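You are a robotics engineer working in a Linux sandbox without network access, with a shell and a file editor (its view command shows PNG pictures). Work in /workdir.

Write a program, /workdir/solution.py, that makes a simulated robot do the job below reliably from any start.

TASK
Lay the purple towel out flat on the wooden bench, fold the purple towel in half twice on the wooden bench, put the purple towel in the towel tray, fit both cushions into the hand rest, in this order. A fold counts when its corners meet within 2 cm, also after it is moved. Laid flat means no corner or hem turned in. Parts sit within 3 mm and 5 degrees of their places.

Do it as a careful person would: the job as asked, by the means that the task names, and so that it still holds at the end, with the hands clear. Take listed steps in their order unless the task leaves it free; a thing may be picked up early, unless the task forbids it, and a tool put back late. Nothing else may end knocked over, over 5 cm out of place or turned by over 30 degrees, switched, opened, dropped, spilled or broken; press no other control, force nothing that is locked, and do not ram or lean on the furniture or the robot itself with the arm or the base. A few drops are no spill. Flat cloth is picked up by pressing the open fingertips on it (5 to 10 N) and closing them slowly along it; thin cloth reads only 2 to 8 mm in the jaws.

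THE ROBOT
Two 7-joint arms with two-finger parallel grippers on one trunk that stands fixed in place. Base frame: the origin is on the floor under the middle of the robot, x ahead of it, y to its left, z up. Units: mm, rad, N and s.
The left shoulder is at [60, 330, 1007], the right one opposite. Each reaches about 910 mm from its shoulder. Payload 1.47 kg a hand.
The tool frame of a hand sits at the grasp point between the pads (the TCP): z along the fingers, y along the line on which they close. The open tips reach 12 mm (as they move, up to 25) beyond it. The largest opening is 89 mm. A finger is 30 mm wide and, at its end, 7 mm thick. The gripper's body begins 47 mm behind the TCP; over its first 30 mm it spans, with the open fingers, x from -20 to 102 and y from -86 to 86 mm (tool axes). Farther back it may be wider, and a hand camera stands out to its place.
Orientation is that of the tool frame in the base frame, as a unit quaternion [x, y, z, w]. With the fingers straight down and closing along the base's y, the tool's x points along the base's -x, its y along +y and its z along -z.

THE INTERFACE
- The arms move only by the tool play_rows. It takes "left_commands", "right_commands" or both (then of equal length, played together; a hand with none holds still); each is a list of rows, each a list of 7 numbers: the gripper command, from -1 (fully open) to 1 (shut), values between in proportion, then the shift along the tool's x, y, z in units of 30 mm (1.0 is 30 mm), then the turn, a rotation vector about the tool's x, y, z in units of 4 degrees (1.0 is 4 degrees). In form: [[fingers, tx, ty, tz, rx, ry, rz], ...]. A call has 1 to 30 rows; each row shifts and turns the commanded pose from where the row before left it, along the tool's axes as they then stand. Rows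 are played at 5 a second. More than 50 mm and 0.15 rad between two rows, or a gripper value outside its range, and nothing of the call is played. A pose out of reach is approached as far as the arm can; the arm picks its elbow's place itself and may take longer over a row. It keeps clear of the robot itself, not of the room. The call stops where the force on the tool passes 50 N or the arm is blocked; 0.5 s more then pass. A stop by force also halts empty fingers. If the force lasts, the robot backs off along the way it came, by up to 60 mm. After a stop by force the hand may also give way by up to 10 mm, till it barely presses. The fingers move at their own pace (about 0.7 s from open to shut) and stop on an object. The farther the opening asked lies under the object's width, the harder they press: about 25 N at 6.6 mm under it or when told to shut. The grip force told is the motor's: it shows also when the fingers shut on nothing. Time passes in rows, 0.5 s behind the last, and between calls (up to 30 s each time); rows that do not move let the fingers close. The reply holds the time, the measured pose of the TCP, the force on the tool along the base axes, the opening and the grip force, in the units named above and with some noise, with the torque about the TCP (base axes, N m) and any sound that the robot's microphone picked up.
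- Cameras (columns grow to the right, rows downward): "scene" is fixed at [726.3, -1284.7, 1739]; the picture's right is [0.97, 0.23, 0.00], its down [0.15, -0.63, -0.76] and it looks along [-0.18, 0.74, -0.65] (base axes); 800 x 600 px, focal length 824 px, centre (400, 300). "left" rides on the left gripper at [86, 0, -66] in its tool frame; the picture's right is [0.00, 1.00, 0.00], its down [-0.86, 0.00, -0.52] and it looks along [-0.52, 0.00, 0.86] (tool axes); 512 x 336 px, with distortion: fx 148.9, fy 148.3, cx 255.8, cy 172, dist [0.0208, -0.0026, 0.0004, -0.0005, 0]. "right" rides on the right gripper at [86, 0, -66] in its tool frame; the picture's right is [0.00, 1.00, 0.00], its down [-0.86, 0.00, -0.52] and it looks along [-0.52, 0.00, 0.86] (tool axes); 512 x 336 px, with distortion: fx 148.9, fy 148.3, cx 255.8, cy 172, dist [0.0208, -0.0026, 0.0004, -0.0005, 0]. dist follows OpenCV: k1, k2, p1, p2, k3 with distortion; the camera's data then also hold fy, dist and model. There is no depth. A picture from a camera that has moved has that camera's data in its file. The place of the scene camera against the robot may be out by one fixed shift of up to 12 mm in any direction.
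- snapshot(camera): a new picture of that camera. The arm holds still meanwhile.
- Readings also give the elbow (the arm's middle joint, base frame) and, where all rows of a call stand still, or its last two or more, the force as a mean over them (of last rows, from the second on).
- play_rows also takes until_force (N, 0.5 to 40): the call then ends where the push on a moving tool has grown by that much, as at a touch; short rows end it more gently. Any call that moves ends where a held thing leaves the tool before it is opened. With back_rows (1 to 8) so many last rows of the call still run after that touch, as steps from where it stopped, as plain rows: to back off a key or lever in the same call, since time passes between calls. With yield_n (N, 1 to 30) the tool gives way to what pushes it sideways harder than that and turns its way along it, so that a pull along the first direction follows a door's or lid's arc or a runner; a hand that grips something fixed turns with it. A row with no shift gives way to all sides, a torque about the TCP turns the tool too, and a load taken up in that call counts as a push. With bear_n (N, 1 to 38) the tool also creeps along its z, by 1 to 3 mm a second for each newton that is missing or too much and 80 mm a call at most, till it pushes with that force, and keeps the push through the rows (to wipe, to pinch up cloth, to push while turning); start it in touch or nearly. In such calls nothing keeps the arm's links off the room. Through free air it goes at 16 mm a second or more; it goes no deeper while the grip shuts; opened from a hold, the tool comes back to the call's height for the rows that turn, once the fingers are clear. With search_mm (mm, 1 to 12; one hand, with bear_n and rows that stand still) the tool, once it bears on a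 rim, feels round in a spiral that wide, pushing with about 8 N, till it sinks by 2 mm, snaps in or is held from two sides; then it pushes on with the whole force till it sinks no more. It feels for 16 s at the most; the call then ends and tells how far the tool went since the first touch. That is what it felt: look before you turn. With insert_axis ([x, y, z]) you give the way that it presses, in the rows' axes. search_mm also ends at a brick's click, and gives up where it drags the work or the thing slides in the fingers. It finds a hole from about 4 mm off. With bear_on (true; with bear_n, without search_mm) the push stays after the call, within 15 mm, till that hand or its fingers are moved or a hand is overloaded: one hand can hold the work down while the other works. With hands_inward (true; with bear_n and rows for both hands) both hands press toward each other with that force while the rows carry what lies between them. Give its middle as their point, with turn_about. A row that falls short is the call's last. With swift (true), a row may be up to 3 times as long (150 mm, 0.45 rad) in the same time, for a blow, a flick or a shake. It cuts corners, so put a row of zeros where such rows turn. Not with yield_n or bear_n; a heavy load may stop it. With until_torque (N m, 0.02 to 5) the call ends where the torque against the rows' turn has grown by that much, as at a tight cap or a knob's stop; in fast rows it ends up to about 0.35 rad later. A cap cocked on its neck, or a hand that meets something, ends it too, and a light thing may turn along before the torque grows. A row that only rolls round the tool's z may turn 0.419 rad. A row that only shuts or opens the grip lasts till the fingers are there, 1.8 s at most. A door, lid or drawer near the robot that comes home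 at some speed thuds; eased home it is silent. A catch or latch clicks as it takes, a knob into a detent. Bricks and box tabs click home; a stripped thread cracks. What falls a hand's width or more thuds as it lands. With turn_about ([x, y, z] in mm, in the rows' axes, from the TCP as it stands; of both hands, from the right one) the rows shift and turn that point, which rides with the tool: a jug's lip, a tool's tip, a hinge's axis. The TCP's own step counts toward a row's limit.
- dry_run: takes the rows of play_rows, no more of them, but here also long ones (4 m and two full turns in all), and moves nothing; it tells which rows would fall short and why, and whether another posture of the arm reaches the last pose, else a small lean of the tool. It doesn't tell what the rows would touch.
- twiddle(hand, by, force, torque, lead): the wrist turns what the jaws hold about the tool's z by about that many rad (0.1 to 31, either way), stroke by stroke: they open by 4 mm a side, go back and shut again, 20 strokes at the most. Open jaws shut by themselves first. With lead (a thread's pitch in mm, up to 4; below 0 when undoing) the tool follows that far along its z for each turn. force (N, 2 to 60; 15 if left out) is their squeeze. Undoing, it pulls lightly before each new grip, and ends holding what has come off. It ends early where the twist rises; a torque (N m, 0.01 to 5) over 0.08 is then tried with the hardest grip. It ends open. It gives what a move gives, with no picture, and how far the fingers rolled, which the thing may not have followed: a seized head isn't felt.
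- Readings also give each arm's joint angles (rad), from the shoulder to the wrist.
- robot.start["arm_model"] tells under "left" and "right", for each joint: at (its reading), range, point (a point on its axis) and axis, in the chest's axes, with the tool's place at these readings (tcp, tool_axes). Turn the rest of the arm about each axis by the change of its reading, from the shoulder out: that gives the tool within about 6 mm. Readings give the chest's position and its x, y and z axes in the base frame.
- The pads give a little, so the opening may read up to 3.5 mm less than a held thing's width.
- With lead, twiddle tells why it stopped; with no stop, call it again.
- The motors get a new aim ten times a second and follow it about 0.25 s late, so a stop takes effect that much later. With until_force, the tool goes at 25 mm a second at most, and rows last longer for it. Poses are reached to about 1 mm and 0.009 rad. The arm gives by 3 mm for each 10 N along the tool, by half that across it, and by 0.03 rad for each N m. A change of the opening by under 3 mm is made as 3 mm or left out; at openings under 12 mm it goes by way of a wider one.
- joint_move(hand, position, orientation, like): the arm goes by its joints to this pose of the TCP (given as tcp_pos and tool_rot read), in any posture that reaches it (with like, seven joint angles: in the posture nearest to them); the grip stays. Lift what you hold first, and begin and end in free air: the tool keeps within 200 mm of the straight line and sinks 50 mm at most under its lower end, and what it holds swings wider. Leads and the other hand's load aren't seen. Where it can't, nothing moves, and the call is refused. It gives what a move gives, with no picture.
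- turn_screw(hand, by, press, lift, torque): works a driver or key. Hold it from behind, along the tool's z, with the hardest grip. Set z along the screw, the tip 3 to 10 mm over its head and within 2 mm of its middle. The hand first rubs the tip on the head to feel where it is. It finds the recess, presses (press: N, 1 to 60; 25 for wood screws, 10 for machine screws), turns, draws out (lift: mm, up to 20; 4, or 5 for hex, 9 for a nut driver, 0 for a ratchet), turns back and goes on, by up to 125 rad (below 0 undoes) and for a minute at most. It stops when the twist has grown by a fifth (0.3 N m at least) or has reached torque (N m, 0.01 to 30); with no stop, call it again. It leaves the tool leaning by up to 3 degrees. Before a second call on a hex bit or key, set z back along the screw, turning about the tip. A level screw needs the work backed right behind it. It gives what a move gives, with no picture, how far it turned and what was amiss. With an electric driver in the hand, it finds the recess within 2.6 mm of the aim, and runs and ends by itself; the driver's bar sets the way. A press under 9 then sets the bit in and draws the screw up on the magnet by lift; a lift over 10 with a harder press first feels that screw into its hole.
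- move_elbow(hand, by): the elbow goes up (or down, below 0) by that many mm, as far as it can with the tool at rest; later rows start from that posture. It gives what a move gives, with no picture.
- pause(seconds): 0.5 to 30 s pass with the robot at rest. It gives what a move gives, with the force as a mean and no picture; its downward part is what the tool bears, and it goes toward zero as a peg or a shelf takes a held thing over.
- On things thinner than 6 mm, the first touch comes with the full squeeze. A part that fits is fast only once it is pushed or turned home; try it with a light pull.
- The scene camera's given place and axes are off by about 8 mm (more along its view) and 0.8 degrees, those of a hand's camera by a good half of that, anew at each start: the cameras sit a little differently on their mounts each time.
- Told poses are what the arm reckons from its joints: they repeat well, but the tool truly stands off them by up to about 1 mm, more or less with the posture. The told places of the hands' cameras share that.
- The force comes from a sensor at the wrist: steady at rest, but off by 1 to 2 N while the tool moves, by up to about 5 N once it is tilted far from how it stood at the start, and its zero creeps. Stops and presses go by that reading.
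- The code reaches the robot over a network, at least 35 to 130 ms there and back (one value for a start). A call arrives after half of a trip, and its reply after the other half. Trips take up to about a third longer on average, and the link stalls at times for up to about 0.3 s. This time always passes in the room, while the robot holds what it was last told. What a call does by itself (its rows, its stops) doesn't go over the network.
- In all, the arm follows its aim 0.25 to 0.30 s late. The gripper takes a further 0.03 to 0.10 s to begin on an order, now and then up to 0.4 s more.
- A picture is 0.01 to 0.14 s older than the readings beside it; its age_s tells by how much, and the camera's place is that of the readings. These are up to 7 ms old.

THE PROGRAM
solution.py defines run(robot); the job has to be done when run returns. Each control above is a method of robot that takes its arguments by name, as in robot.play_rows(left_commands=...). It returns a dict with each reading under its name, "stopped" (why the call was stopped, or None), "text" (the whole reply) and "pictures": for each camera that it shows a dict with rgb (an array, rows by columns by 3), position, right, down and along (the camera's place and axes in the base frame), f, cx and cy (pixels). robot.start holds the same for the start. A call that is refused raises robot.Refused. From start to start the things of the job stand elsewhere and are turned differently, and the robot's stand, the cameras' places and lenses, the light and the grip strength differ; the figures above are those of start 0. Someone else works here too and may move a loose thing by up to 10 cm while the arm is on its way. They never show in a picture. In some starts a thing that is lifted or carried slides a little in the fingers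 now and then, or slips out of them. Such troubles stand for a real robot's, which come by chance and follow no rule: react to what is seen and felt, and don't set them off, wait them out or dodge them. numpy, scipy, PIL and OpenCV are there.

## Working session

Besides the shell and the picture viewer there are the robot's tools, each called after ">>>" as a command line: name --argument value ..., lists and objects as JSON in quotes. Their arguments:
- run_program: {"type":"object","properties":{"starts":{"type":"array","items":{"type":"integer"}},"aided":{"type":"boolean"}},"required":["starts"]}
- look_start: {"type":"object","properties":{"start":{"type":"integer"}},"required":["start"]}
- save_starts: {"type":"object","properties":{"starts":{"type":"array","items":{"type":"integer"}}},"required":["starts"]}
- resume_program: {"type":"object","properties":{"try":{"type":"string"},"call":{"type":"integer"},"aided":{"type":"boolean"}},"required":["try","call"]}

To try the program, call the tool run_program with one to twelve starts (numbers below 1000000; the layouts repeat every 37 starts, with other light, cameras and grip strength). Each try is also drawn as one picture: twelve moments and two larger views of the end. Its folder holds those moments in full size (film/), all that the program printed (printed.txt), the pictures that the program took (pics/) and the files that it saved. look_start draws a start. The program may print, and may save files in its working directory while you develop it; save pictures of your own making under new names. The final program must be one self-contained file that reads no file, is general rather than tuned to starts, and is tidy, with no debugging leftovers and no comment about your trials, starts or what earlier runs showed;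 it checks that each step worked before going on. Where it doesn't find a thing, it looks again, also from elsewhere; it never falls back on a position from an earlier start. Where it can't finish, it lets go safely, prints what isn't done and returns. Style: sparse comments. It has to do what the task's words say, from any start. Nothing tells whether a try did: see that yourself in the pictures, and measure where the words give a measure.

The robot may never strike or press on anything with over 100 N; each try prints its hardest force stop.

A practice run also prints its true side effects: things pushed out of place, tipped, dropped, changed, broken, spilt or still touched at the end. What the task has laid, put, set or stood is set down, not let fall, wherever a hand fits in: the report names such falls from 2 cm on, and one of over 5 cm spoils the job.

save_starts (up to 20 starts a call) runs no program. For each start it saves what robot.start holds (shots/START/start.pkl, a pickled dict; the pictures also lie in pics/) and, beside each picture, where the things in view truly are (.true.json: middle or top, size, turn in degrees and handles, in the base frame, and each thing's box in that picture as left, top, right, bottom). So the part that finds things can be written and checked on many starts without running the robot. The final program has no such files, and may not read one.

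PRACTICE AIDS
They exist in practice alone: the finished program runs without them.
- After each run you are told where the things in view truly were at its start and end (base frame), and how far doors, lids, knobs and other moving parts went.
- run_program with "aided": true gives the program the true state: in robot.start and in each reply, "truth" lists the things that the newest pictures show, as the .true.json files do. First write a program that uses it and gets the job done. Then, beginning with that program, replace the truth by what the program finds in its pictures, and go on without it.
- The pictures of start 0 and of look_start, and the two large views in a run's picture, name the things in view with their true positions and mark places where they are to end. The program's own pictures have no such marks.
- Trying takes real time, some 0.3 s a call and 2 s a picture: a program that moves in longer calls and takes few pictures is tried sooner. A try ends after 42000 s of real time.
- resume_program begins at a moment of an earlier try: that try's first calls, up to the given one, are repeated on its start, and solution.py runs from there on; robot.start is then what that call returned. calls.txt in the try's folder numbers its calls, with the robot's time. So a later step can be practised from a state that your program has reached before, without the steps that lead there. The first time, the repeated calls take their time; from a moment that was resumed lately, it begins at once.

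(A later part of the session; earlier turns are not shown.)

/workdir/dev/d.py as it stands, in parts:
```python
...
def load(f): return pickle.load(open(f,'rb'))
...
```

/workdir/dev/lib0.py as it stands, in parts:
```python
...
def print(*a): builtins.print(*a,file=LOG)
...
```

```bash
cd /workdir && cat src/c_towel.py src/b_plan.py src/c_things.py && cat dev/ca.py /tmp/ed.py
```

```text
class Tip:
    """A point of the towel's outline that sticks out; grade tells how much it looks like a flat corner."""

    def __init__(self, line, index):
        self.index = index
        self.point = line[index]
        arms = [line[(index + sign * np.arange(6, 40)) % len(line)] for sign in (-1, 1)]
        fits = [fit_line(arm) for arm in arms]
        self.hems = np.array([fit[1] for fit in fits])
        self.angle = np.degrees(np.arccos(np.clip(self.hems[0] @ self.hems[1], -1, 1)))
        self.out = across(unit(self.hems[0] - self.hems[1]))
        blunt = 20.0
        if 25 < self.angle < 150:
            apex = crossing(*fits[0][:2], *fits[1][:2])
            blunt = norm(line - apex).min()
            if blunt < 6:
                self.point = apex
        self.runs = [straight_run(line, index, sign) for sign in (-1, 1)]
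        flaw = ((self.angle - 90) / 13) ** 2 + (max(blunt - 2.5, 0) / 2.5) ** 2
        flaw += sum((max(fit[2] - 0.35, 0) / 0.6) ** 2 for fit in fits)
        self.grade = np.exp(-flaw / 2) * (0.4 + 0.6 * min(min(self.runs) / 90, 1))
        self.long, self.sure, self.slant, self.white = 0, 0.0, 45, False

    def read_stripes(self, spots, slopes, rim, band):
        """The long hem crosses the stripes, and how far off the first one lies tells a corner from the end of a fold."""
        near = slopes[norm(spots - self.point) < 135]
        votes = ((near @ self.hems.T) ** 2).sum(0)
        self.long = int(votes.argmax())
        self.sure = abs(votes[0] - votes[1]) / (votes.sum() + 4) * min(self.grade / 0.4, 1)
        sign = 2 * self.long - 1
        along, short = ((self.index + way * np.arange(140)) % len(rim) for way in (sign, -sign))
        first = 20 + np.argmax(np.r_[band[along[20:]], True])
        self.white = rim[short[10:70]].mean() > 0.85
        if self.white:
            self.grade *= max(np.exp(-((first - FIRST_STRIPE[1]) / 11) ** 2), 0.6 if first > 60 else 0.2)
        elif band[short[20:min(self.runs[1 - self.long], 100)]].any():
            self.grade *= 0.15
        else:
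            self.grade *= max(np.exp(-((first - FIRST_STRIPE[0]) / 8) ** 2), 0.45 if self.runs[self.long] < min(first, 95) else 0.15)

    def side(self, length):
        """Which of the two hems has this length."""
        return self.long if length == LONG else 1 - self.long

    def points_at(self, other, length, within):
        off = wrap(bearing(other.point - self.point) - bearing(self.hems[self.side(length)]))
        return np.exp(-(off / within) ** 2)

    def hem_end(self, line, most):
        """The farthest place at which the long hem lies single."""
        sign, run = 2 * self.long - 1, self.runs[self.long]
        kink = Tip(line, (self.index + sign * run) % len(line))
        bend = 180 - kink.angle if kink.hems.sum(0) @ kink.out < 0 else 0
        clear = run - 35 if bend < 50 else max(run - 35 - 45 / np.tan(np.radians(max(180 - 2 * bend, 5))), 2 * run - 425)
        end = Tip(line, (self.index + sign * int(min(clear, most))) % len(line))
        end.out, end.slant, end.grade = unit(end.out + 0.3 * self.hems[self.long]), 17, 0.4
        return end


def straight_run(line, index, sign):
    """How far the outline goes on from a point without a kink."""
    ahead = line[(index + sign * np.arange(4, min(len(line), 470))) % len(line)]
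    heading = np.unwrap(bearing(ahead[14:] - ahead[:-14]), period=360)
    kinks = np.flatnonzero((np.abs(heading[14:] - heading[:-14]) > 19) | (np.abs(heading[14:] - heading[0]) > 40))
    return 4 + (kinks[0] + 21 if len(kinks) else len(ahead))


class Towel:
    """The towel as one picture shows it from above."""

    def __init__(self, plan, mask, pale):
        self.plan, self.mask, self.pale = plan, mask, pale
        self.line = plan.outline(mask)
        self.middle = plan.xy[mask].mean(0)
        self.area = mask.sum() * plan.cell ** 2
        turn = wrap(bearing(np.roll(self.line, -13, 0) - self.line) - bearing(self.line - np.roll(self.line, 13, 0)))
        peaks = np.flatnonzero((turn == ndimage.maximum_filter1d(turn, 31, mode="wrap")) & (turn > 30))
        self.tips = [Tip(self.line, k) for k in peaks]
        slopes = np.stack(np.gradient(ndimage.gaussian_filter(pale.astype(float), 2)), -1)[mask]
        inward = across(unit(np.roll(self.line, -5, 0) - np.roll(self.line, 5, 0)))
        rim, band = (plan.at(pale, self.line + depth * inward) > 0.5 for depth in (6, 14))
        for tip in self.tips:
            tip.read_stripes(plan.xy[mask], slopes, rim, band)

    def white(self, start, end):
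        """How much of the hem between two corners is white."""
        inward = unit(self.middle - (start + end) / 2)
        return float(self.plan.at(self.pale, np.linspace(start, end, 40) + np.arange(3, 20)[:, None, None] * inward).mean())

    def quad(self):
        """Near left, near right, far right and far left corner, and how far the outline strays from that figure."""
        line = self.line
        ends = [np.argmax(line @ ray(way)) for way in (135, -135, -45, 45)]
        sides = [line[(a + np.arange((b - a) % len(line))) % len(line)] for a, b in zip(ends, np.roll(ends, -1))]
        if min(len(side) for side in sides) < 70:
            return line[ends], np.inf
        corners = np.array([crossing(*fit_line(sides[k - 1][-90:-8])[:2], *fit_line(sides[k][8:90])[:2]) for k in range(4)])
        bows = [np.abs((side - a) @ across(unit(b - a))).max() for side, a, b in zip(sides, corners, np.roll(corners, -1, 0))]
        return corners, max(0.6 * max(bows), max(norm(line - corner).min() for corner in corners))

    def shaped(self, size, within, flaw, fill):
        """The corners, if the outline is a rectangle of that size (across and along the robot's view)."""
        corners, stray = self.quad()
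        sides = norm(corners - np.roll(corners, -1, 0))
        note("sides", sides, round(stray, 1), round(self.area / np.prod(size), 2))  # dev
        fits = (np.abs(sides - np.tile(size, 2)) < np.tile(within, 2)).all()
        return corners if fits and stray < flaw and self.area > fill * np.prod(size) else None


def cloth_masks(plan, tray=None):
    """Where the plan shows the towel, and where its stripes; in the tray, which is as pale, only those between purple count."""
    core = opened(plan.purple, 2)
    level = np.median(plan.light[core]) if core.any() else 0
    pale = plan.seen & (plan.blue > 0.15) & (plan.red < -0.05) & (plan.blue < 0.42) & (plan.light > level - 0.15)
    dyed = plan.seen & (plan.blue > 0.25) & (plan.red < 0.09) & (plan.light > level - 1.1)
    if tray:
        pale &= (tray.gap(plan.xy) > 8) | closed(core, 9)
        dyed &= (tray.gap(plan.xy) > 8) | plan.purple
    mask = closed(opened((pale & grown(core, 26)) | (dyed & grown(core, 6)), 1), 2)
    return mask, opened(pale & mask & (plan.red < -0.1), 2)


def towel_in(view, z, tray=None):
    rough = Plan(view, (150, -800), (1000, 750), z, 4.0)
    parts = blobs(closed(opened(rough.purple, 1), 5), 300)
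    if not parts:
        return None
    spots = rough.xy[parts[0]]
    plan = Plan(view, spots.min(0) - 50, spots.max(0) + 50, z)
    mask, pale = cloth_masks(plan, tray)
    mask = ndimage.binary_fill_holes(blobs(mask, 1)[0])
    return Towel(plan, mask, pale & mask)


def corner_in(view, z, guess, outs):
    """The towel's corner near a guess, from the reach of its two hems; the guess if they are not plain to see."""
    plan = Plan(view, guess - 60, guess + 60, z, 0.5)
    offsets, reach = (plan.xy[cloth_masks(plan)[0]] - guess) @ np.transpose(outs), np.zeros(2)
    for k in (0, 1, 0, 1):
        band = offsets[(np.abs(offsets[:, 1 - k] - reach[1 - k] + 14) < 6) & (offsets[:, k] < 35), k]
        if len(band) < 400:
            return guess
        reach[k] = np.sort(band)[-96] + 0.5
    return guess + np.linalg.solve(outs, reach) if np.abs(reach).max() < 30 else guess


def stripe_in(plan, origin, along, near, far):
    """How far from the origin the last stripe crosses a lane between near and far, or None."""
    steps = np.arange(near, far, 0.5)
    lane = origin + steps[:, None, None] * along + np.arange(-8, 9)[:, None] * across(along)
    pale = plan.at(cloth_masks(plan)[1], lane).mean(1)
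    bands = blobs(pale[None] > 0.4, 5)
    return max((np.average(steps, weights=pale * band[0]) for band in bands if band.sum() < 34), default=None)


def stagger_in(view, z, corner, outs):
    """How far the top layer stops short of the outermost one, at a corner's short and long hem; its edge shows as a sharp shade."""
    plan, steps = Plan(view, corner - 90, corner + 90, z, 0.5), np.arange(-60, 40, 0.5)
    outer, top = np.array([[0.0, 0], [-15, -15]])
    for k in (0, 1, 0, 1):
        lane = corner + steps[:, None, None] * outs[k] + (top[1 - k] - (5, 16)[k] - np.arange(10))[:, None] * outs[1 - k]
        light, purple = (plan.at(layer, lane).mean(1) for layer in (plan.light, plan.purple))
        drop = light[:-8] - light[8:]
        edges = steps[4:-4][(drop > 0.1) & (drop == ndimage.maximum_filter1d(drop, 9))]
        last = max(steps[purple > 0.5], default=np.nan)
        if not abs(last) < 39:
            return np.full(2, np.inf)
        outer[k] = max([last, *edges[edges < last + (15, 3)[k]]])
        top[k] = min([outer[k], *edges[edges > outer[k] - 45]])
    return outer - top


class Plan:
    """A view flattened onto a level plane. Rows run along x, columns along y."""

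    def __init__(self, view, low, high, z, cell=1.0):
        self.low, self.cell, self.z = np.array(low, float), cell, z
        axes = [np.arange(a, b, cell) for a, b in zip(low, high)]
        self.xy = np.stack(np.meshgrid(*axes, indexing="ij"), -1)
        uv = view.project(raised(self.xy, z)).astype(np.float32)
        self.seen = view.inside(uv)
        self.rgb = cv2.remap(cv2.GaussianBlur(view.rgb, (0, 0), 0.6), uv, None, cv2.INTER_LINEAR)
        log = np.log(self.rgb + 8)
        self.light = log[..., 1]
        tint = log[..., [2, 0]] - log[..., 1:2] - wood_tint(view)
        self.blue, self.red = tint[..., 0], tint[..., 1]
        lit = self.seen & (self.rgb.max(2) > 45)
        self.wood = lit & (np.abs(self.blue) < 0.11) & (np.abs(self.red) < 0.08)
        self.purple = lit & (self.blue > 0.42) & (self.red < 0.06) & (self.red > -0.16)
        self.pink = lit & (self.blue > 0.22) & (self.red > 0.09)
        self.grey = lit & (np.abs(self.blue - 0.29) < 0.12) & (self.red < -0.09)
        self.gold = lit & (self.blue < -0.11)
        self.glint = lit & (self.rgb[..., 1] > 225) & (self.rgb[..., 2] < 215)

    def at(self, layer, xy):
        return sample(layer.astype(np.float32), ((np.asarray(xy) - self.low) / self.cell)[..., ::-1])

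    def outline(self, mask):
        """Anticlockwise outline of the largest blob, a point a millimetre."""
        found, _ = cv2.findContours(mask.astype(np.uint8), cv2.RETR_EXTERNAL, cv2.CHAIN_APPROX_NONE)
        line = max(found, key=cv2.contourArea)[:, 0, ::-1] * self.cell + self.low
        line = ndimage.gaussian_filter1d(line, 1.2, axis=0, mode="wrap")
        if cv2.contourArea(line.astype(np.float32), True) < 0:
            line = line[::-1]
        line = np.vstack([line, line[:1]])
        arc = np.r_[0, np.cumsum(norm(np.diff(line, axis=0)))]
        return np.stack([np.interp(np.arange(0, arc[-1], 1.0), arc, c) for c in line.T], -1)


def wood_tint(view):
    log = np.log(cv2.blur(view.rgb, (3, 3))[::3, ::3].reshape(-1, 3) + 8)
    tint = log[:, [2, 0]] - log[:, 1:2]
    mode = np.array([-0.34, 0.2])
    for radius in (0.18, 0.1, 0.06, 0.05):
        near = tint[(norm(tint - mode) < radius) & (log[:, 1] > 4)]
        if len(near) > 50:
            mode = np.median(near, 0)
    return mode


def blobs(mask, least):
    """Masks of the connected parts with at least so many cells, largest first."""
    count, labels, stats, _ = cv2.connectedComponentsWithStats(mask.astype(np.uint8))
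    order = sorted(range(1, count), key=lambda k: -stats[k, cv2.CC_STAT_AREA])
    return [labels == k for k in order if stats[k, cv2.CC_STAT_AREA] >= least]


def opened(mask, radius):
    return cv2.morphologyEx(mask.astype(np.uint8), cv2.MORPH_OPEN, disc(radius)) > 0


def closed(mask, radius):
    return cv2.morphologyEx(mask.astype(np.uint8), cv2.MORPH_CLOSE, disc(radius)) > 0


def grown(mask, radius):
    return cv2.dilate(mask.astype(np.uint8), disc(radius)) > 0


def fit_line(points):
    """Middle, direction (first to last point) and scatter of points along a line."""
    middle = points.mean(0)
    _, spread, axes = np.linalg.svd(points - middle, full_matrices=False)
    return middle, axes[0] * np.sign(axes[0] @ (points[-1] - points[0]) + 1e-9), spread[1] / len(points) ** 0.5


def crossing(p, d, q, e):
    return p + d * ((q - p) @ across(e)) / (d @ across(e))


class Box:
    """A thing with a rectangular outline; turn is the bearing of its long side, fit how plain that outline was."""

    def __init__(self, middle, turn, size, height, fit=0.0):
        self.middle, self.turn, self.size, self.height, self.fit = np.array(middle), turn, np.array(size), height, fit

    def own(self, xy):
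        return turned(xy - self.middle, -self.turn)

    def gap(self, xy):
        return norm(np.maximum(np.abs(self.own(xy)) - self.size / 2, 0))

    def settled(self, plan, rectangles):
        """The box shifted to where each (layer, middle, half size) is higher inside its sides than outside."""
        outs = np.repeat(ray(np.arange(4) * 90), 15, 0)
        square = outs + across(outs) * np.tile(np.linspace(-0.75, 0.75, 15), 4)[:, None]
        best, grid = np.r_[self.middle, self.turn], np.array(list(product(range(-4, 5), repeat=3)))
        for step in (2.0, 0.7, 0.25):
            trials, score = best + grid * step * (1, 1, 0.7), 0
            for layer, middle, half in rectangles:
                inner, outer = (plan.at(layer, trials[:, None, :2] + turned(middle + square * half + outs * off, trials[:, 2:]))
                                for off in (-1.2, 1.2))
                score += np.nan_to_num(np.tanh(inner - outer)).mean(1) / len(rectangles)
            best = trials[np.argmax(score - 1e-4 * norm(grid))]
        return Box(best[:2], best[2], self.size, self.height, score.max())


def boxes_in(plan, mask, height, least):
    """The smallest rectangles round the blobs of a mask, largest first."""
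    found = []
    for blob in blobs(mask, least / plan.cell ** 2):
        middle, size, turn = cv2.minAreaRect(plan.xy[blob].astype(np.float32))
        found.append(Box(middle, turn + 90 * (size[1] > size[0]), sorted(size, reverse=True), height))
    return found


def close_plan(view, box, top):
    reach = norm(box.size) / 2 + 20
    return Plan(view, box.middle - reach, box.middle + reach, top + box.height, 0.7)


def tray_in(view, top):
    plan = Plan(view, (150, -900), (1000, 100), top + TRAY[2], 2.0)
    for box in boxes_in(plan, closed(opened(plan.grey, 1), 2), TRAY[2], 15000):
        if (np.abs(box.size - TRAY[:2]) < 22).all():
            plan = close_plan(view, box, top)
            box = Box(box.middle, box.turn, TRAY[:2], TRAY[2])
            return box.settled(plan, [(ndimage.gaussian_filter(plan.grey * 2.5, 3), 0, box.size / 2)])


def rest_in(view, top):
    """The hand rest, from the edges of its frame and pockets that no cushion hides."""
    plan = Plan(view, (350, -900), (1050, 100), top + REST[2], 3.0)
    looks = ((plan.gold | plan.glint) + 0.6 * plan.pink - plan.wood).astype(np.float32)
    offsets = np.moveaxis(np.mgrid[-34:35, -34:35], 0, -1) * plan.cell
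    shapes = [Box((0, 0), turn, REST[:2], REST[2]).gap(offsets) == 0 for turn in range(0, 180, 4)]
    match = np.array([cv2.filter2D(looks, -1, shape / shape.sum()) for shape in shapes])
    best = np.unravel_index(match.argmax(), match.shape)
    box = Box(plan.xy[best[1:]], 4.0 * best[0], REST[:2], REST[2])
    if match.max() < 0.45 or plan.gold[box.gap(plan.xy) < 5].sum() < 40:
        return None
    plan = close_plan(view, box, top)
    light = np.where(grown(opened(plan.pink | (plan.rgb.max(2) < 60), 3), 3), np.nan, plan.light)
    pockets = [(-4 * light, (side * POCKET_STEP, 0), POCKET / 2) for side in (-1, 1)]
    return box.settled(plan, [(3 * light - 5 * plan.blue, 0, box.size / 2)] + pockets)


def cushion_at(view, top, guess):
    """The cushion near a guess, from the outline of its pad, which looks wider from aside."""
    box = Box(guess.middle, guess.turn, CUSHION[:2], guess.height)
    plan = close_plan(view, box, top)
    slants = (np.outer([1, -1], box.own(view.place[:2])) - box.size / 2) / (view.place[2] - plan.z)
    ahead, behind = box.size / 2 + np.interp(slants, [-1.1, -0.4, 0, 0.8], [3.4, 0.2, 0.6, 8.6])
    return box.settled(plan, [(ndimage.gaussian_filter(plan.pink * 2.0, 2), (ahead - behind) / 2, (ahead + behind) / 2)])


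def cushions_in(view, top, base):
    plan = Plan(view, (250, -900), (1050, 100), top + base + PAD_LEVEL, 1.5)
    return boxes_in(plan, opened(plan.pink, 3), base + PAD_LEVEL, 1000)
import sys,glob,re,ast,numpy as np
def ray(a): return np.array([np.cos(np.radians(a)),np.sin(np.radians(a))])
rows=[]
for r in sys.argv[1:]:
  for f in sorted(glob.glob('/workdir/runs/%s_start*/log.txt'%r),key=lambda f:int(f.split('start')[1].split('/')[0])):
    L=open(f).read().split('\n'); s=f.split('start')[1].split('/')[0]
    def T(i):
        return np.array(ast.literal_eval(re.search(r'T (\[\[.*\]\])',L[i]).group(1)),float)
    for i,l in enumerate(L):
        if not l.startswith('V '): continue
        j=max(k for k in range(i) if ' T [[' in L[k]); C=T(j)
        a=int(np.argmin(C[:,2])); o=[a,3-a,(3-a)^1,a^1]
        def show(C,ang):
            B=np.array([ray(ang),ray(ang-90)]); D=np.linalg.norm(C[:,None,:2]-C[:,:2],axis=-1).max()
            return '%2.0f '%D+' '.join('%3.0f,%3.0f'%tuple(B@(C[k,:2]-C[o[0],:2])) for k in o[1:])
        out=['%2s %-14s'%(s,l[2:]),show(C,-90)]; w=[]; t0=None
        for k in range(i+1,len(L)):
            m=re.match(r'\[\d+\] (\w+) .* r \[([^\]]*)\].* w([\d.]+)',L[k])
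            if L[k].startswith('* check'): out.append(re.sub(r' +',' ',L[k][15:])); break
            if not m or ' T [[' not in L[k+1]: continue
            t=float(m.group(2).split()[3]); t0=t if t0 is None else t0
            if m.group(1) in('shut','turned','over'): w.append(m.group(3))
            if m.group(1) in ('shut','released') or (m.group(1)=='gate' and 'g' in sys.argv[0]): out.append(show(T(k+1),-90+(t-t0+0)))
        print(' | '.join(out),' '.join(w))
def sub(f,a,b,n=1):
    s=open(f).read(); assert s.count(a)>=1,(f,a); open(f,'w').write(s.replace(a,b) if n==0 else s.replace(a,b,n))
def between(f,a,b,new):
    s=open(f).read(); i=s.index(a); j=s.index(b,i) if b else len(s); open(f,'w').write(s[:i]+new+s[j:])
g='src/g_cloth.py'; h='src/h_fold.py'; ct='src/c_towel.py'; ce='src/f_cell.py'; ar='src/d_arms.py'; cu='src/i_cushions.py'
```

```bash
cd /workdir && ls runs | cut -c1-3 | uniq | tr '\n' ' '; for r in 028 029 030 036; do echo "== $r"; python3 dev/ca.py $r; done; cat dev/cb.py
```

```text
003 004 005 006 007 008 009 010 011 012 013 014 015 016 017 018 019 020 021 022 023 024 025 026 027 028 029 030 031 032 033 034 035 036 037 == 028
 2 58 52 18       | 12  -0,  1  -0,  2 -11, -2 | 18  -0,  1  -0,  1 -11,-13 | 46  -0,-25   3,-29 -18,-42 13.5 9.2 9.2
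 4 48 40 12       | 13   3,  3   4,  9  -8,  5 | 13   3,  2   4, 10  -8,  8 | 19   1,-19   6, -6  -9, -5 16.8 14.0 14.0
 7 58 40 12       | 12   1,  0   4,  0  -8, -1 | 12   1, -1   5, -1  -7, -4 | 23   1,-17   6,-21 -12,-20 14.3 9.9 9.9
 9 48 52 18       | 14   4, -1   5,  4  -9,  1 | 15   4, -1   6,  2  -8, -3 | 22  -4,-11   1,-15 -16,-15 16.8 13.6 13.6
11 58 52 18       | 11   0, -3   3,  0  -7, -4 | 15  -1, -2   2,  0 -12, -4 | 20   1,-13   4,-12 -16, -9 16.0 13.6 13.6
18 58 40 12       | 22   6, -3  15, -2  -6,  6 | 23   6, -3  15, -3  -6,  6 | 20   8,-18  13,-14  -4, -5 16.1 14.4 14.4
20 48 52 18       | 14  -2, -0  -1,  2 -14, -0 | 15  -2,  1  -1,  2 -15, -1 | 37 -10,-14  -8,-21 -25,-27 14.4 10.1 10.1
22 58 52 18       | 14   0, -3  -0,  3 -12,  4 | 13   1, -4  -0,  3 -11,  2 | 18  -4,-16  -2,-10 -15, -9 18.8 12.9 12.9
25 48 40 12       | 12   2,  3   4,  2  -7, -2 | 14   2,  2   4,  2  -9, -2 | 20   4, -3   0, -4 -16, -5 14.4 12.0 12.0
29 58 40 12       | 16   6,  2   4,  7 -10,  5 | 16   7,  2   5,  7  -9,  3 | 21   7, -8   4, -6 -14, -4 14.8 14.0 14.0
== 029
 0 71 30 10 55    | 19  -3,  7   8, 17  -7, 17 | 20  -3,  7   7, 19  -8, 17 | 19  -1,  3   6, 18  -5,  8 |  [10.5 13. ] 16.0 13.6 13.6
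 3 62 30 10 55    | 18   6,  1  12, 14   1,  8 | 19   5,  2  11, 15   0, 10 | 21   5, -1  13, 17  -1, 15 |  [13.5 3.5] 20.1 14.8 14.5
 6 71 30 10 55    | 13   4, -3   9,  9  -3,  3 | 14   3, -3   9, 10  -4,  5 | 20  -5,-14   1,  5 -17,  1 |  [15.5 2.5] 16.4 14.0 14.0
10 62 30 10 55    | 15   5,  1  12,  9   2,  6 | 16   5,  1  12, 10  -0,  9 | 17  -2,-16   8, -3  -9, -1 |  [14.5 2.5] 17.2 14.4 14.4
15 71 30 10 55    | 16  -9, -4   5,  4  -9,  1 | 16  -9, -3   5,  4 -10,  1 | 19 -10, -8   5, -3 -13, -0 |  [19.5 0. ] 15.2 13.6 13.6
17 62 30 10 55    | 17   2,  3   7, 15  -4, 15 | 16   3,  3   7, 14  -5, 12 | 19   1,  2   7,  8 -12, 11 |  [19. 0.5] 13.7 13.0 13.0
26 71 30 10 55    | 14  -1, -5   5,  8  -9,  7 | 14  -1, -5   4,  8  -9,  7 | 23  -6,-11   1,  5 -18,  9 |  [17.5 0. ] 14.0 13.2 13.2
28 71 30 10 55    | 18   5,  1  13, 13   1, 11 | 18   4,  0  13, 13  -1, 11 | 21   1,  3   7, 18 -10, 18 |  [16. 1.] 16.3 15.4 15.4
31 62 30 10 55    | 16   4,  3   9, 13  -5,  7 | 16   4,  3   9, 13  -5,  6 | 18   2,  0   5,  9 -13,  8 |  [18. 1.5] 14.3 13.2 13.2
32 71 30 10 55    | 17   4,  2   9, 14  -3, 10 | 16   3,  2   8, 14  -4,  8 | 17   5, -0  10, 13  -7, 12 |  [16. 2.] 15.9 14.9 14.9
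33 62 30 10 55    | 15   4,  2   8, 13  -4, 12 | 15   4,  2   8, 13  -4, 12 | 22   5, -5  13, 10  -6, 14 |  [16.5 0.5] 17.6 14.8 14.8
33 71 30 10 55    | 18  -1,  3  15, 10  -1, 16 | 18  -2,  3  14, 11  -3, 14 | 23  -3,  9  12, 15  -8, 21 |  [22. 0.] 16.4 15.6 15.6
== 030
10 diag           | 15   5,  1  12,  9   2,  6 | 15   5,  1  12,  9  -1,  7 | 13   2, -8   9,  3  -3,  4 15.6
== 036
37 None None      | 16   6, -1  14,  3  -2, -1 | 16   6, -1  13,  4  -3,  1 | 14   4, -4  13,  0  -1, -0 |  [14.5 1. ] 18.1 17.3 15.9
40 None None      | 16   3,  2  10,  4  -6, -0 | 20   3,  2  10,  4  -9, -1 | 17   6, -4   9,  1  -1,-12 |  [11. 12.] 17.3 15.7 15.2
43 None None      | 12   6,  1  11,  5   1, -1 | 13   6,  1  11,  6  -1,  1 | 16   7, -1  15,  4  -0,  2 |  [16.5 1.5] 18.0 16.6 15.8
47 None None      | 15   7, -1  15,  3   5, -5 | 16   7, -1  15,  4   4, -7 | 14   6, -2  14,  4   1, -4 |  [13. 6.5] 16.8 15.2 15.2
52 None None      | 16   9, -1  15,  5   8, -2 | 16   9, -2  15,  6   6,  1 | 35  17, 19  22, 26  14, 21 |  [12.5 3. ] 16.8 15.6 15.1
54 None None      | 14   6, -1  12,  2   1, -6 | 18   6, -1  12,  3  -4, -6 | 22   3,-16   7,-12 -11,-20 |  [16.5 21. ] 16.3 14.7 14.0
54 None None      | 22   6, -3  17, -3  -4,  2 | 23   7, -3  17, -1  -6, -2 | 25   6, -8  17, -2  -6,  6 |  [25.5 1. ] 16.1 15.2 14.0
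63 None None      | 13  -2,  3  10,  2  -3,  3 | 16  -2,  3  10,  3  -6,  1 | 17  -2, -5  11, -5  -6, -2 |  [31. 2.] 18.4 16.8 16.0
64 None None      | 13   4,  0   7,  2  -4, -4 | 14   4, -1   7,  1  -5, -6 | 15  -6,  4   1, -2 -14, -6 |  [16. 6.5] 20.7 19.2 16.5
65 None None      | 11   5, -5  10, -5  -1, -2 | 12   5, -5  10, -4  -2, -3 | 28   1,-13  14,-24  -4,-15 |  [ 9.5 13. ] 16.3 15.5 14.8
68 None None      | 15   5,  0  15, -2   0, -5 | 15   5, -0  13,  1  -2, -2 | 20  -7,  0   2, -7 -10,-18 |  [ 0. 18.] 19.6 18.7 17.2
69 None None      |  9  -0,  2   4,  7  -5,  4 | 12  -0,  2   3,  7  -8,  2 | 19   8, -7  13, -5  -5, -0 |  [18.5 0.5] 16.4 15.6 14.8
import sys,glob,re,ast,numpy as np
np.set_printoptions(precision=1,suppress=True,linewidth=200)
def ray(a): return np.array([np.cos(np.radians(a)),np.sin(np.radians(a))])
S={}; OVER=10 if int(sys.argv[2])<32 else 0
for r in sys.argv[2:]:
  for f in sorted(glob.glob('/workdir/runs/%s_start*/log.txt'%r)):
    L=open(f).read().split('\n')
    T=lambda i: np.array(ast.literal_eval(re.search(r'T (\[\[.*\]\])',L[i]).group(1)),float)
    for i,l in enumerate(L):
        if not l.startswith('V '): continue
        j=max(k for k in range(i) if ' T [[' in L[k]); C=T(j)
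        a=int(np.argmin(C[:,2])); o=[a,3-a,(3-a)^1,a^1]; t0=None; key=' '.join(l.split()[int(k)] for k in sys.argv[1].split(',')) if sys.argv[1]!='-' else ''
        def add(tag,C,ang,w=0):
            B=np.array([ray(ang),ray(ang-90)]); Q=C[o,:2]@B.T
            S.setdefault((key,tag),[]).append([*(Q[1]-Q[0]),*(Q[2]-Q[1]),*(Q[3]-Q[2]),w])
        add('0',C,-90)
        for k in range(i+1,len(L)):
            m=re.match(r'\[\d+\] (\w+) .* r \[([^\]]*)\].* w([\d.]+)',L[k])
            if L[k].startswith(('* inside','V ')): break
            if not m or ' T [[' not in L[k+1]: continue
            t=float(m.group(2).split()[3]); t0=t if t0 is None else t0
            add(m.group(1),T(k+1),-90+(t-t0+(OVER if abs(t-t0)>45 else 0)),float(m.group(3)))
print('2-1, 3-2, 4-3 (u,v), width')
for k in sorted(S,key=lambda k:k[0]): print('%-6s %-9s'%k,len(S[k]),np.mean(S[k],0),np.std(S[k],0))
```

```bash
cd /workdir && python3 dev/cb.py - 029; python3 dev/cb.py 1 029; python3 dev/cb.py - 036; python3 - <<'E'
import json,glob
for s in range(37):
    f=glob.glob('/workdir/shots/%d/pics/*scene*.true.json'%s) or glob.glob('/workdir/shots/%d/**/*scene*.true.json'%s,recursive=True)
    T=json.load(open(f[0]))
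    T=T if isinstance(T,list) else T.get('things',T)
    print(s,[(o['name'][:10],[round(x) for x in o['centre'][:2]],o.get('yaw')) for o in T if 'centre' in o])
E
```

```text
2-1, 3-2, 4-3 (u,v), width
       0         12 [  1.7   0.9   7.7  10.7 -12.8  -2.2   0. ] [4.2 3.3 3.7 2.  1.7 3.3 0. ]
       down      12 [  1.6   0.8   7.7  10.7 -12.8  -2.7  84.5] [4.2 3.3 3.8 2.  1.7 3.3 5.1]
       shut      12 [  1.3   1.    7.6  11.  -13.3  -2.7  16.1] [4.1 3.1 3.8 2.  1.7 2.6 1.7]
       turned    12 [  1.4   0.9   8.6  11.5 -15.6   0.4  14.2] [4.1 3.1 3.5 2.9 1.9 3.3 0.9]
       gate      12 [  1.    0.3   7.7  12.5 -16.2   2.9  14.2] [4.3 5.1 3.6 2.2 2.5 2.9 0.9]
       over      12 [  0.1  -2.2   6.5  15.6 -18.2   3.8  14.2] [4.3 7.  3.8 4.7 2.3 3.8 0.8]
       in        12 [ -0.   -3.2   4.9  14.1 -17.2  -3.9  14.3] [4.5 7.6 3.9 4.1 2.7 3.7 1. ]
       opened    12 [ -0.3  -3.5   5.4  14.  -17.1  -2.9  71.3] [4.3 7.6 4.  4.4 2.7 3.8 4.4]
       released  12 [  0.   -3.3   5.4  13.8 -17.   -2.7  71. ] [4.2 7.6 4.  4.4 2.7 3.7 4.3]
2-1, 3-2, 4-3 (u,v), width
62     0         5 [  4.2   2.    5.4  10.8 -11.6  -3.2   0. ] [1.3 0.9 1.  1.7 1.4 2.5 0. ]
62     down      5 [  4.2   1.8   5.2  10.8 -11.4  -3.4  78.5] [1.3 1.2 1.2 1.7 1.  2.7 0.2]
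62     shut      5 [  4.2   2.2   5.2  10.8 -12.2  -3.2  16.6] [0.8 0.7 1.2 1.3 1.  2.4 2.3]
62     turned    5 [  3.8   1.4   6.6  10.9 -14.9   0.1  14. ] [0.7 0.9 1.7 2.4 1.9 2.6 0.8]
62     gate      5 [  3.9   0.4   5.2  11.7 -14.5   1.7  14. ] [1.1 3.6 1.7 1.9 1.6 2.5 0.8]
62     over      5 [  3.3  -3.    5.1  14.3 -17.5   3.4  14. ] [1.9 6.4 1.6 5.4 1.8 2.3 0.7]
62     in        5 [  3.5  -3.6   3.9  12.9 -17.1  -2.4  14.1] [2.1 6.5 2.1 4.7 1.7 2.  1.2]
62     opened    5 [  3.1  -3.6   3.9  13.1 -17.1  -2.   66.1] [2.1 6.5 2.1 5.  1.7 2.1 0.2]
62     released  5 [  3.1  -3.4   4.3  13.1 -17.3  -2.   65.9] [2.1 6.6 2.  4.5 1.8 2.  0.4]
71     0         7 [ -0.1   0.1   9.3  10.6 -13.6  -1.4   0. ] [4.6 4.  4.1 2.1 1.5 3.5 0. ]
71     down      7 [ -0.3   0.1   9.4  10.6 -13.7  -2.1  88.8] [4.5 4.  4.  2.1 1.5 3.6 0.1]
71     shut      7 [ -0.7   0.2   9.3  11.2 -14.1  -2.3  15.7] [4.2 3.9 4.  2.4 1.6 2.7 0.8]
71     turned    7 [ -0.4   0.5  10.   12.  -16.1   0.7  14.3] [4.6 4.  3.8 3.1 1.8 3.8 0.9]
71     gate      7 [ -1.1   0.2   9.6  13.2 -17.4   3.8  14.3] [4.5 6.  3.5 2.2 2.4 2.8 0.9]
71     over      7 [ -2.1  -1.6   7.5  16.6 -18.7   4.   14.3] [4.2 7.3 4.6 3.9 2.5 4.5 0.9]
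71     in        7 [ -2.6  -2.9   5.7  15.  -17.2  -4.9  14.4] [4.  8.2 4.6 3.3 3.3 4.2 0.9]
71     opened    7 [ -2.7  -3.5   6.5  14.7 -17.2  -3.5  75.1] [3.7 8.3 4.6 3.9 3.3 4.5 0.2]
71     released  7 [ -2.1  -3.2   6.3  14.3 -16.9  -3.2  74.6] [3.9 8.3 4.7 4.2 3.2 4.5 0.3]
2-1, 3-2, 4-3 (u,v), width
       0         12 [  4.6  -0.3   7.1   2.2 -12.5  -3.3   0. ] [2.9 2.1 2.7 2.4 3.7 4.1 0. ]
       down      12 [  4.7  -0.1   6.9   2.  -13.2  -4.2  88.8] [3.  1.9 2.5 2.4 3.8 3.9 0.1]
       shut      12 [  4.7  -0.5   6.7   3.3 -14.3  -4.6  17.6] [3.  2.2 2.5 2.3 3.8 3.2 1.4]
       turned    12 [  4.2  13.6   8.4  15.3 -16.9  17.   16.3] [4.6 7.8 4.  7.9 6.5 6.8 1.4]
       gate      12 [  7.3   8.6   9.5  15.2 -16.3  11.1  15.3] [5.2 9.3 3.5 7.1 6.5 6.  0.9]
       over      12 [  4.6  -2.1   8.9   2.1 -15.9  -1.9  15.4] [5.8 8.8 3.  6.  3.8 6.2 0.9]
       in        12 [  3.8  -3.    7.9   2.  -15.9  -4.9  15.7] [6.  7.9 2.9 5.7 4.2 7.3 0.9]
       opened    12 [  3.7  -3.2   8.    1.4 -15.3  -3.1  76.9] [6.2 8.5 3.3 5.8 4.  6.7 0.3]
       released  12 [  3.5  -3.1   8.    1.3 -15.1  -2.1  76.6] [6.3 8.3 3.1 5.9 4.  6.8 0.3]
0 [('purple tow', [491, 141], None), ('hand rest', [845, -401], -79.0), ('cushion', [708, -434], -70.0), ('cushion', [711, -568], -34.0), ('towel tray', [500, -501], -94.0)]
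1 [('purple tow', [413, 267], None), ('hand rest', [736, -410], -88.0), ('cushion', [633, -411], -85.0), ('cushion', [645, -542], 93.0), ('towel tray', [450, -440], -90.0)]
2 [('purple tow', [420, 318], None), ('hand rest', [789, -379], -10.0), ('cushion', [656, -258], -87.0), ('cushion', [633, -360], -90.0)]
3 [('purple tow', [473, 315], None), ('hand rest', [698, -374], -96.0), ('cushion', [597, -315], -84.0), ('cushion', [589, -460], -90.0), ('towel tray', [404, -390], -93.0)]
4 [('purple tow', [471, 96], None), ('hand rest', [750, -472], -101.0), ('cushion', [645, -480], -90.0), ('cushion', [643, -588], -89.0), ('towel tray', [464, -558], -90.0)]
5 [('purple tow', [466, 211], None), ('hand rest', [722, -516], 95.0), ('cushion', [617, -421], -72.0), ('cushion', [602, -539], 31.0), ('towel tray', [399, -451], -93.0)]
6 [('purple tow', [505, 283], None), ('hand rest', [846, -408], 37.0), ('cushion', [692, -368], -80.0), ('cushion', [693, -515], -84.0), ('towel tray', [504, -473], -92.0)]
7 [('purple tow', [423, 315], None), ('hand rest', [794, -465], -100.0), ('cushion', [648, -340], -101.0), ('cushion', [658, -460], -90.0), ('towel tray', [450, -390], -90.0)]
8 [('purple tow', [506, 202], None), ('hand rest', [756, -482], 88.0), ('cushion', [650, -383], 55.0), ('cushion', [648, -523], 79.0), ('towel tray', [450, -440], -90.0)]
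9 [('purple tow', [481, 165], None), ('hand rest', [835, -424], -178.0), ('cushion', [689, -468], -87.0), ('cushion', [698, -580], 22.0), ('towel tray', [487, -515], -93.0)]
10 [('purple tow', [433, 198], None), ('hand rest', [757, -530], -100.0), ('cushion', [653, -440], -87.0), ('cushion', [655, -569], -87.0), ('towel tray', [466, -504], -90.0)]
11 [('purple tow', [439, 193], None), ('hand rest', [744, -446], -132.0), ('cushion', [592, -412], -83.0), ('cushion', [601, -537], -88.0), ('towel tray', [403, -486], -93.0)]
12 [('purple tow', [409, 280], None), ('hand rest', [728, -335], -54.0), ('cushion', [595, -330], -90.0), ('cushion', [603, -497], -94.0), ('towel tray', [398, -410], -96.0)]
13 [('purple tow', [446, 253], None), ('hand rest', [787, -459], -45.0), ('cushion', [632, -360], -89.0), ('cushion', [640, -487], -89.0), ('towel tray', [438, -467], -93.0)]
14 [('purple tow', [378, 256], None), ('hand rest', [704, -359], 92.0), ('cushion', [597, -290], -93.0), ('cushion', [600, -450], -86.0), ('towel tray', [405, -377], -85.0)]
15 [('purple tow', [414, 284], None), ('hand rest', [746, -396], 129.0), ('cushion', [586, -427], -103.0), ('cushion', [630, -599], -65.0), ('towel tray', [387, -527], -91.0)]
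16 [('purple tow', [400, 134], None), ('hand rest', [733, -640], 99.0), ('cushion', [608, -466], 1.0), ('cushion', [614, -581], -93.0), ('towel tray', [402, -545], -86.0)]
17 [('purple tow', [458, 207], None), ('hand rest', [740, -446], -137.0), ('cushion', [595, -430], -90.0), ('cushion', [595, -550], -90.0), ('towel tray', [407, -512], -95.0)]
18 [('purple tow', [543, 135], None), ('hand rest', [847, -435], 49.0), ('cushion', [678, -428], -90.0), ('cushion', [683, -534], -89.0)]
19 [('purple tow', [443, 365], None), ('hand rest', [785, -274], 102.0), ('cushion', [678, -299], -84.0), ('cushion', [681, -445], 63.0), ('towel tray', [444, -371], -90.0)]
20 [('purple tow', [448, 138], None), ('hand rest', [791, -572], -56.0), ('cushion', [638, -462], -91.0), ('cushion', [649, -565], -100.0), ('towel tray', [449, -532], -94.0)]
21 [('purple tow', [428, 245], None), ('hand rest', [743, -492], -164.0), ('cushion', [622, -345], -54.0), ('cushion', [597, -520], -86.0), ('towel tray', [399, -468], -81.0)]
22 [('purple tow', [434, 335], None), ('hand rest', [695, -340], -90.0), ('cushion', [586, -256], 76.0), ('cushion', [592, -364], 72.0)]
23 [('purple tow', [426, 240], None), ('hand rest', [721, -521], -95.0), ('cushion', [590, -345], -93.0), ('cushion', [621, -476], -95.0), ('towel tray', [398, -441], -94.0)]
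24 [('purple tow', [452, 279], None), ('hand rest', [794, -458], -71.0), ('cushion', [650, -378], -108.0), ('cushion', [671, -515], -108.0), ('towel tray', [455, -467], -93.0)]
25 [('purple tow', [521, 302], None), ('hand rest', [780, -383], 72.0), ('cushion', [663, -371], -92.0), ('cushion', [650, -528], -69.0), ('towel tray', [459, -466], -91.0)]
26 [('purple tow', [491, 193], None), ('hand rest', [769, -447], -94.0), ('cushion', [644, -380], 89.0), ('cushion', [664, -575], -77.0), ('towel tray', [452, -517], -91.0)]
27 [('purple tow', [401, 227], None), ('hand rest', [700, -430], -88.0), ('cushion', [608, -419], -82.0), ('cushion', [602, -587], -77.0), ('towel tray', [410, -501], -90.0)]
28 [('purple tow', [476, 199], None), ('hand rest', [742, -401], -107.0), ('cushion', [599, -429], -105.0), ('cushion', [610, -576], -52.0), ('towel tray', [378, -513], -93.0)]
29 [('purple tow', [388, 162], None), ('hand rest', [793, -509], 49.0), ('cushion', [646, -439], -84.0), ('cushion', [644, -642], -86.0), ('towel tray', [451, -532], -85.0)]
30 [('purple tow', [411, 406], None), ('hand rest', [704, -290], 78.0), ('cushion', [588, -241], -91.0), ('cushion', [588, -423], -89.0), ('towel tray', [398, -371], -93.0)]
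31 [('purple tow', [431, 245], None), ('hand rest', [737, -399], 79.0), ('cushion', [605, -382], -78.0), ('cushion', [621, -576], -63.0), ('towel tray', [390, -513], -100.0)]
32 [('purple tow', [445, 223], None), ('hand rest', [736, -522], -9.0), ('cushion', [603, -383], 60.0), ('cushion', [588, -552], -93.0), ('towel tray', [400, -490], -90.0)]
33 [('purple tow', [500, 375], None), ('hand rest', [838, -376], 74.0), ('cushion', [725, -272], -95.0), ('cushion', [719, -387], -82.0), ('towel tray', [506, -354], -92.0)]
34 [('purple tow', [449, 349], None), ('hand rest', [838, -241], 43.0), ('cushion', [681, -250], -109.0), ('cushion', [713, -420], -83.0), ('towel tray', [485, -363], -87.0)]
35 [('purple tow', [380, 243], None), ('hand rest', [739, -498], -163.0), ('cushion', [605, -364], -84.0), ('cushion', [588, -482], -86.0), ('towel tray', [400, -450], -88.0)]
36 [('purple tow', [432, 226], None), ('hand rest', [746, -357], -89.0), ('cushion', [600, -341], -58.0), ('cushion', [626, -548], 12.0), ('towel tray', [378, -459], -87.0)]
```

```bash
cd /workdir && for r in 016 017 018 019 020 021 022 023 024 025 026 027 030 031 032 033; do echo "== $r: $(ls -d runs/${r}_* | wc -l) $(cat runs/${r}_*/log.txt | grep -E '^(V|place) ' | sort | uniq -c | head -8 | tr '\n' ';' | cut -c1-420)"; done; cat dev/e17.py dev/e18.py dev/e15.py | cut -c1-220
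```

```text
== 016: 4       1 place [540.    2.5] {'low': 8, 'ops': 9};      1 place [540.   27.5] {'low': 14, 'ops': 9};      1 place [540.   27.5] {'shut': 0.5, 'low': 14, 'ops': 9};      1 place [540.  102.5] {'shut': 0.5, 'low': 8, 'ops': 9};
== 017: 4 
== 018: 8 
== 019: 1 
== 020: 8       1 place {'aside': 20, 'cap': 400, 'ops': 11};      1 place {'astride': 9, 'aside': 20, 'depth': 52, 'ops': 11};      1 place {'astride': 9, 'cap': 400, 'ops': 11};      1 place {'astride': 9, 'depth': 52, 'ops': 11};      1 place {'astride': 9, 'inset': 60, 'aside': 20, 'ops': 11};      1 place {'inset': 60, 'depth': 52, 'ops': 11};      1 place {'inset': 60, 'ops': 11};      1 place {'ops': 11};
== 021: 12       4 V {'depth': 54, 'inner': 6, 'aside': 25, 'end': [1, 2]};      2 V {'depth': 60, 'inner': 8, 'aside': 0, 'end': [0, 3]};      4 V {'depth': 66, 'inner': 12, 'aside': 0, 'end': [0, 3]};      3 V {'depth': 66, 'inner': 12, 'aside': 25, 'end': [1, 2]};      4 V {'depth': 66, 'inner': 8, 'aside': 0, 'end': [1, 2]};      3 V {'depth': 72, 'inner': 5, 'aside': 0, 'end': [1, 2]};      3 place {'bite': 45, 'last': 13}
== 022: 12       3 V A;      2 V B;      1 V L;      3 V S;      2 V T;      3 place {'pre': (0, 0), 'short2': 5};      3 place {'pre': (10, 0), 'short2': 0};      3 place {'pre': (14, 6), 'short2': -3};
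== 023: 12       8 V A;      6 V B;      4 V C;      3 V D;      2 V E;      3 V G;      3 V P;      3 V T;
== 024: 1 
== 025: 1 
== 026: 1 
== 027: 12       4 V 70 14;      3 V 75 0;      3 V 90 0;      2 place {'lax': 15, 'bias': 9, 'pre': (3, 0), 'short2': 9, 'bite2': 46, 'power': 1, 'high': 70, 'aside': 14};      2 place {'lax': 15, 'bias': 9, 'pre': (3, 0), 'short2': 9, 'bite2': 46, 'power': 1, 'high': 75, 'aside': 0};      2 place {'lax': 15, 'bias': 9, 'pre': (3, 0), 'short2': 9, 'bite2': 46, 'power': 1, 'high': 90, 'aside': 0};      2 place {'lax': 15, 'bias
== 030: 1       1 V diag;
== 031: 1       1 V 62 30 10 48 22 25;
== 032: 1       1 V 62 30 35 28 0.7 0;
== 033: 1       1 V 62 30 8 [(95, 120), (90, 100), (48, 86), (15, 56), (2, 28)];
def snap2(name):
    DEV['cell'].picture('right'); DEV['s'] = DEV.get('s', 0) + 1; keep('c%02d_%s' % (DEV['s'], name), (DEV['pic'], DEV.get('truth'), DEV['mount'], DEV['cell'].at('right'))); note(name)
def run(robot):
    cell = Cell(robot); cell.top = 739.8
    try:
        k = Folder(cell); towel = towel_in(cell.picture('left'), cell.top + 20); note('look')
        corners = towel.quad()[0]; middle = corners.mean(0); depth = 62
        log('V', 'diag')
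        end = corners[2:].mean(0); inward = unit(middle - end)
        pivot = end + inward * depth + unit(corners[2] - corners[3]) * 40
        turn = wrap(bearing(inward) + 90)
        openings = np.arange(depth + 16, 19, -6.0)
        firm, light = np.degrees(np.arcsin(np.minimum([[13], [16]] / (openings + 7), 0.57)))
        st = k.scoop(pivot, inward, turn, openings, cell.top - 1, firm)
        cell.jaws['right'] = openings[0]
        cell.travel({'right': shifted(st[0], [0, 0, 45])}); cell.move({'right': st[0]}, 9); snap2('down')
        for i in range(0, len(openings), 2):
            cell.trace({'right': np.repeat(st[i:i + 2], 2, 0)}, np.repeat(openings[i:i + 2], 2)); snap2('o%d' % openings[i + 1])
        cell.grip(['right'], 0); snap2('shut')
        cell.move({'right': cell.over(pivot - 20 * inward, 25, turn, 28 * inward)}, 15); snap2('low')
        cell.move({'right': cell.over(pivot - 70 * inward, 55, turn, 28 * inward)}, 15); snap2('high')
        st = k.scoop(pivot - 110 * inward, inward, turn, openings, cell.top + 2, light)[:1:-1]
        cell.move({'right': st[0]}, 10); snap2('in')
        cell.trace({'right': st}, openings[:1:-1]); snap2('opened')
        cell.shift(['right'], [0, 0, 70], 20); snap2('released')
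    except Exception:
        log(traceback.format_exc())
class Stop(Exception): pass
def run(robot):
    cell = Cell(robot); cell.top = 739.8
    P.update(VAR)
    try:
        k = Folder(cell); towel = towel_in(cell.picture('left'), cell.top + 20); note('look')
        shot('scene', 'tmp'); t = thing('towel tray')[0]; k.tray = Box(t['centre'][:2], t['yaw'] + 90, TRAY[:2], 22)
        log('V', *VAR.values())
        def stop(*a):
            cell.look('right', k.tray.middle, 200); keep_pic('tray'); log('* inside'); raise Stop
        cell.locate = stop
        k.carry(towel, towel.quad()[0])
    except Stop: pass
    except Exception:
        log(traceback.format_exc())
def rel(tag):
    C = corners().astype(float); o = DEV.setdefault('order', None)
    if o is None:
        first = np.argmin(C[:, 2]); o = DEV['order'] = [first, 3 - first, (3 - first) ^ 1, first ^ 1]
    D = norm(C[:, None, :2] - C[:, :2])
    log('S', tag, 'spread %.0f' % D.max(), 'at', C[o[0], :2], (C[o[1:]] - C[o[0]])[:, :2].astype(int).tolist(), 'z', (C[o, 2] - 740).astype(int).tolist(), 'top', thing('purple towel')[0]['top_z'] - 740)
_note = note
def note(tag, *a):
    _note(tag, *a)
    if not a and DEV.get('carry') and thing('purple towel'): rel(tag)
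def inspect(cell, hand, corner, out, name):
    cell.jaws[hand] = OPEN
    turn = wrist_turn(hand, corner, bearing(out), 360)
    at = pose(raised(corner + 20 * out - 86 * ray(turn), cell.top + 85), turn)
    cell.travel({hand: at}); cell.picture(hand); keep_pic(name)
_carry = Folder.carry
def trial(self, corners, tray):
    cell = self.cell; DEV['carry'] = 1; log('V', P['high'], P['aside'], P['over'])
    _carry(self, corners, tray)
    tray = cell.locate(tray_in, 'tray', 260, tray.middle)[0]; keep_pic('tray'); note('last')
    inspect(cell, 'right', corners_now().mean(0)[:2], ray(135), 'stack')
    raise Unfinished('all')
corners_now = corners
Folder.carry = trial
_look = Cloth.look
def timed(self, *a):
    if self.cell.state['time_s'] > LIMIT: raise Unfinished('time')
    return _look(self, *a)
Cloth.look = timed
def run(robot):
    n = ORDER.index(START)
    P.update(lax=15, pre=(3, 0), rel1=((0, 8, 1), (22, 10, -2), (12, 16, 0))[n % 3], rel2=(22, 3, -9), high=(48, 58)[n % 2], aside=(52, 52, 40, 40)[n % 4], over=(18, 18, 12, 12)[n % 4])
    cell = Cell(robot); log('place', P)
    try:
        cell.survey()
        Folder(cell).stow()
    except Unfinished as e:
        log('STOWED', e)
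    except Exception:
        log(traceback.format_exc())
    note('end')
ORDER = [1, 2, 4, 7, 9, 11, 16, 18, 20, 22, 25, 29]; LIMIT = 260
```

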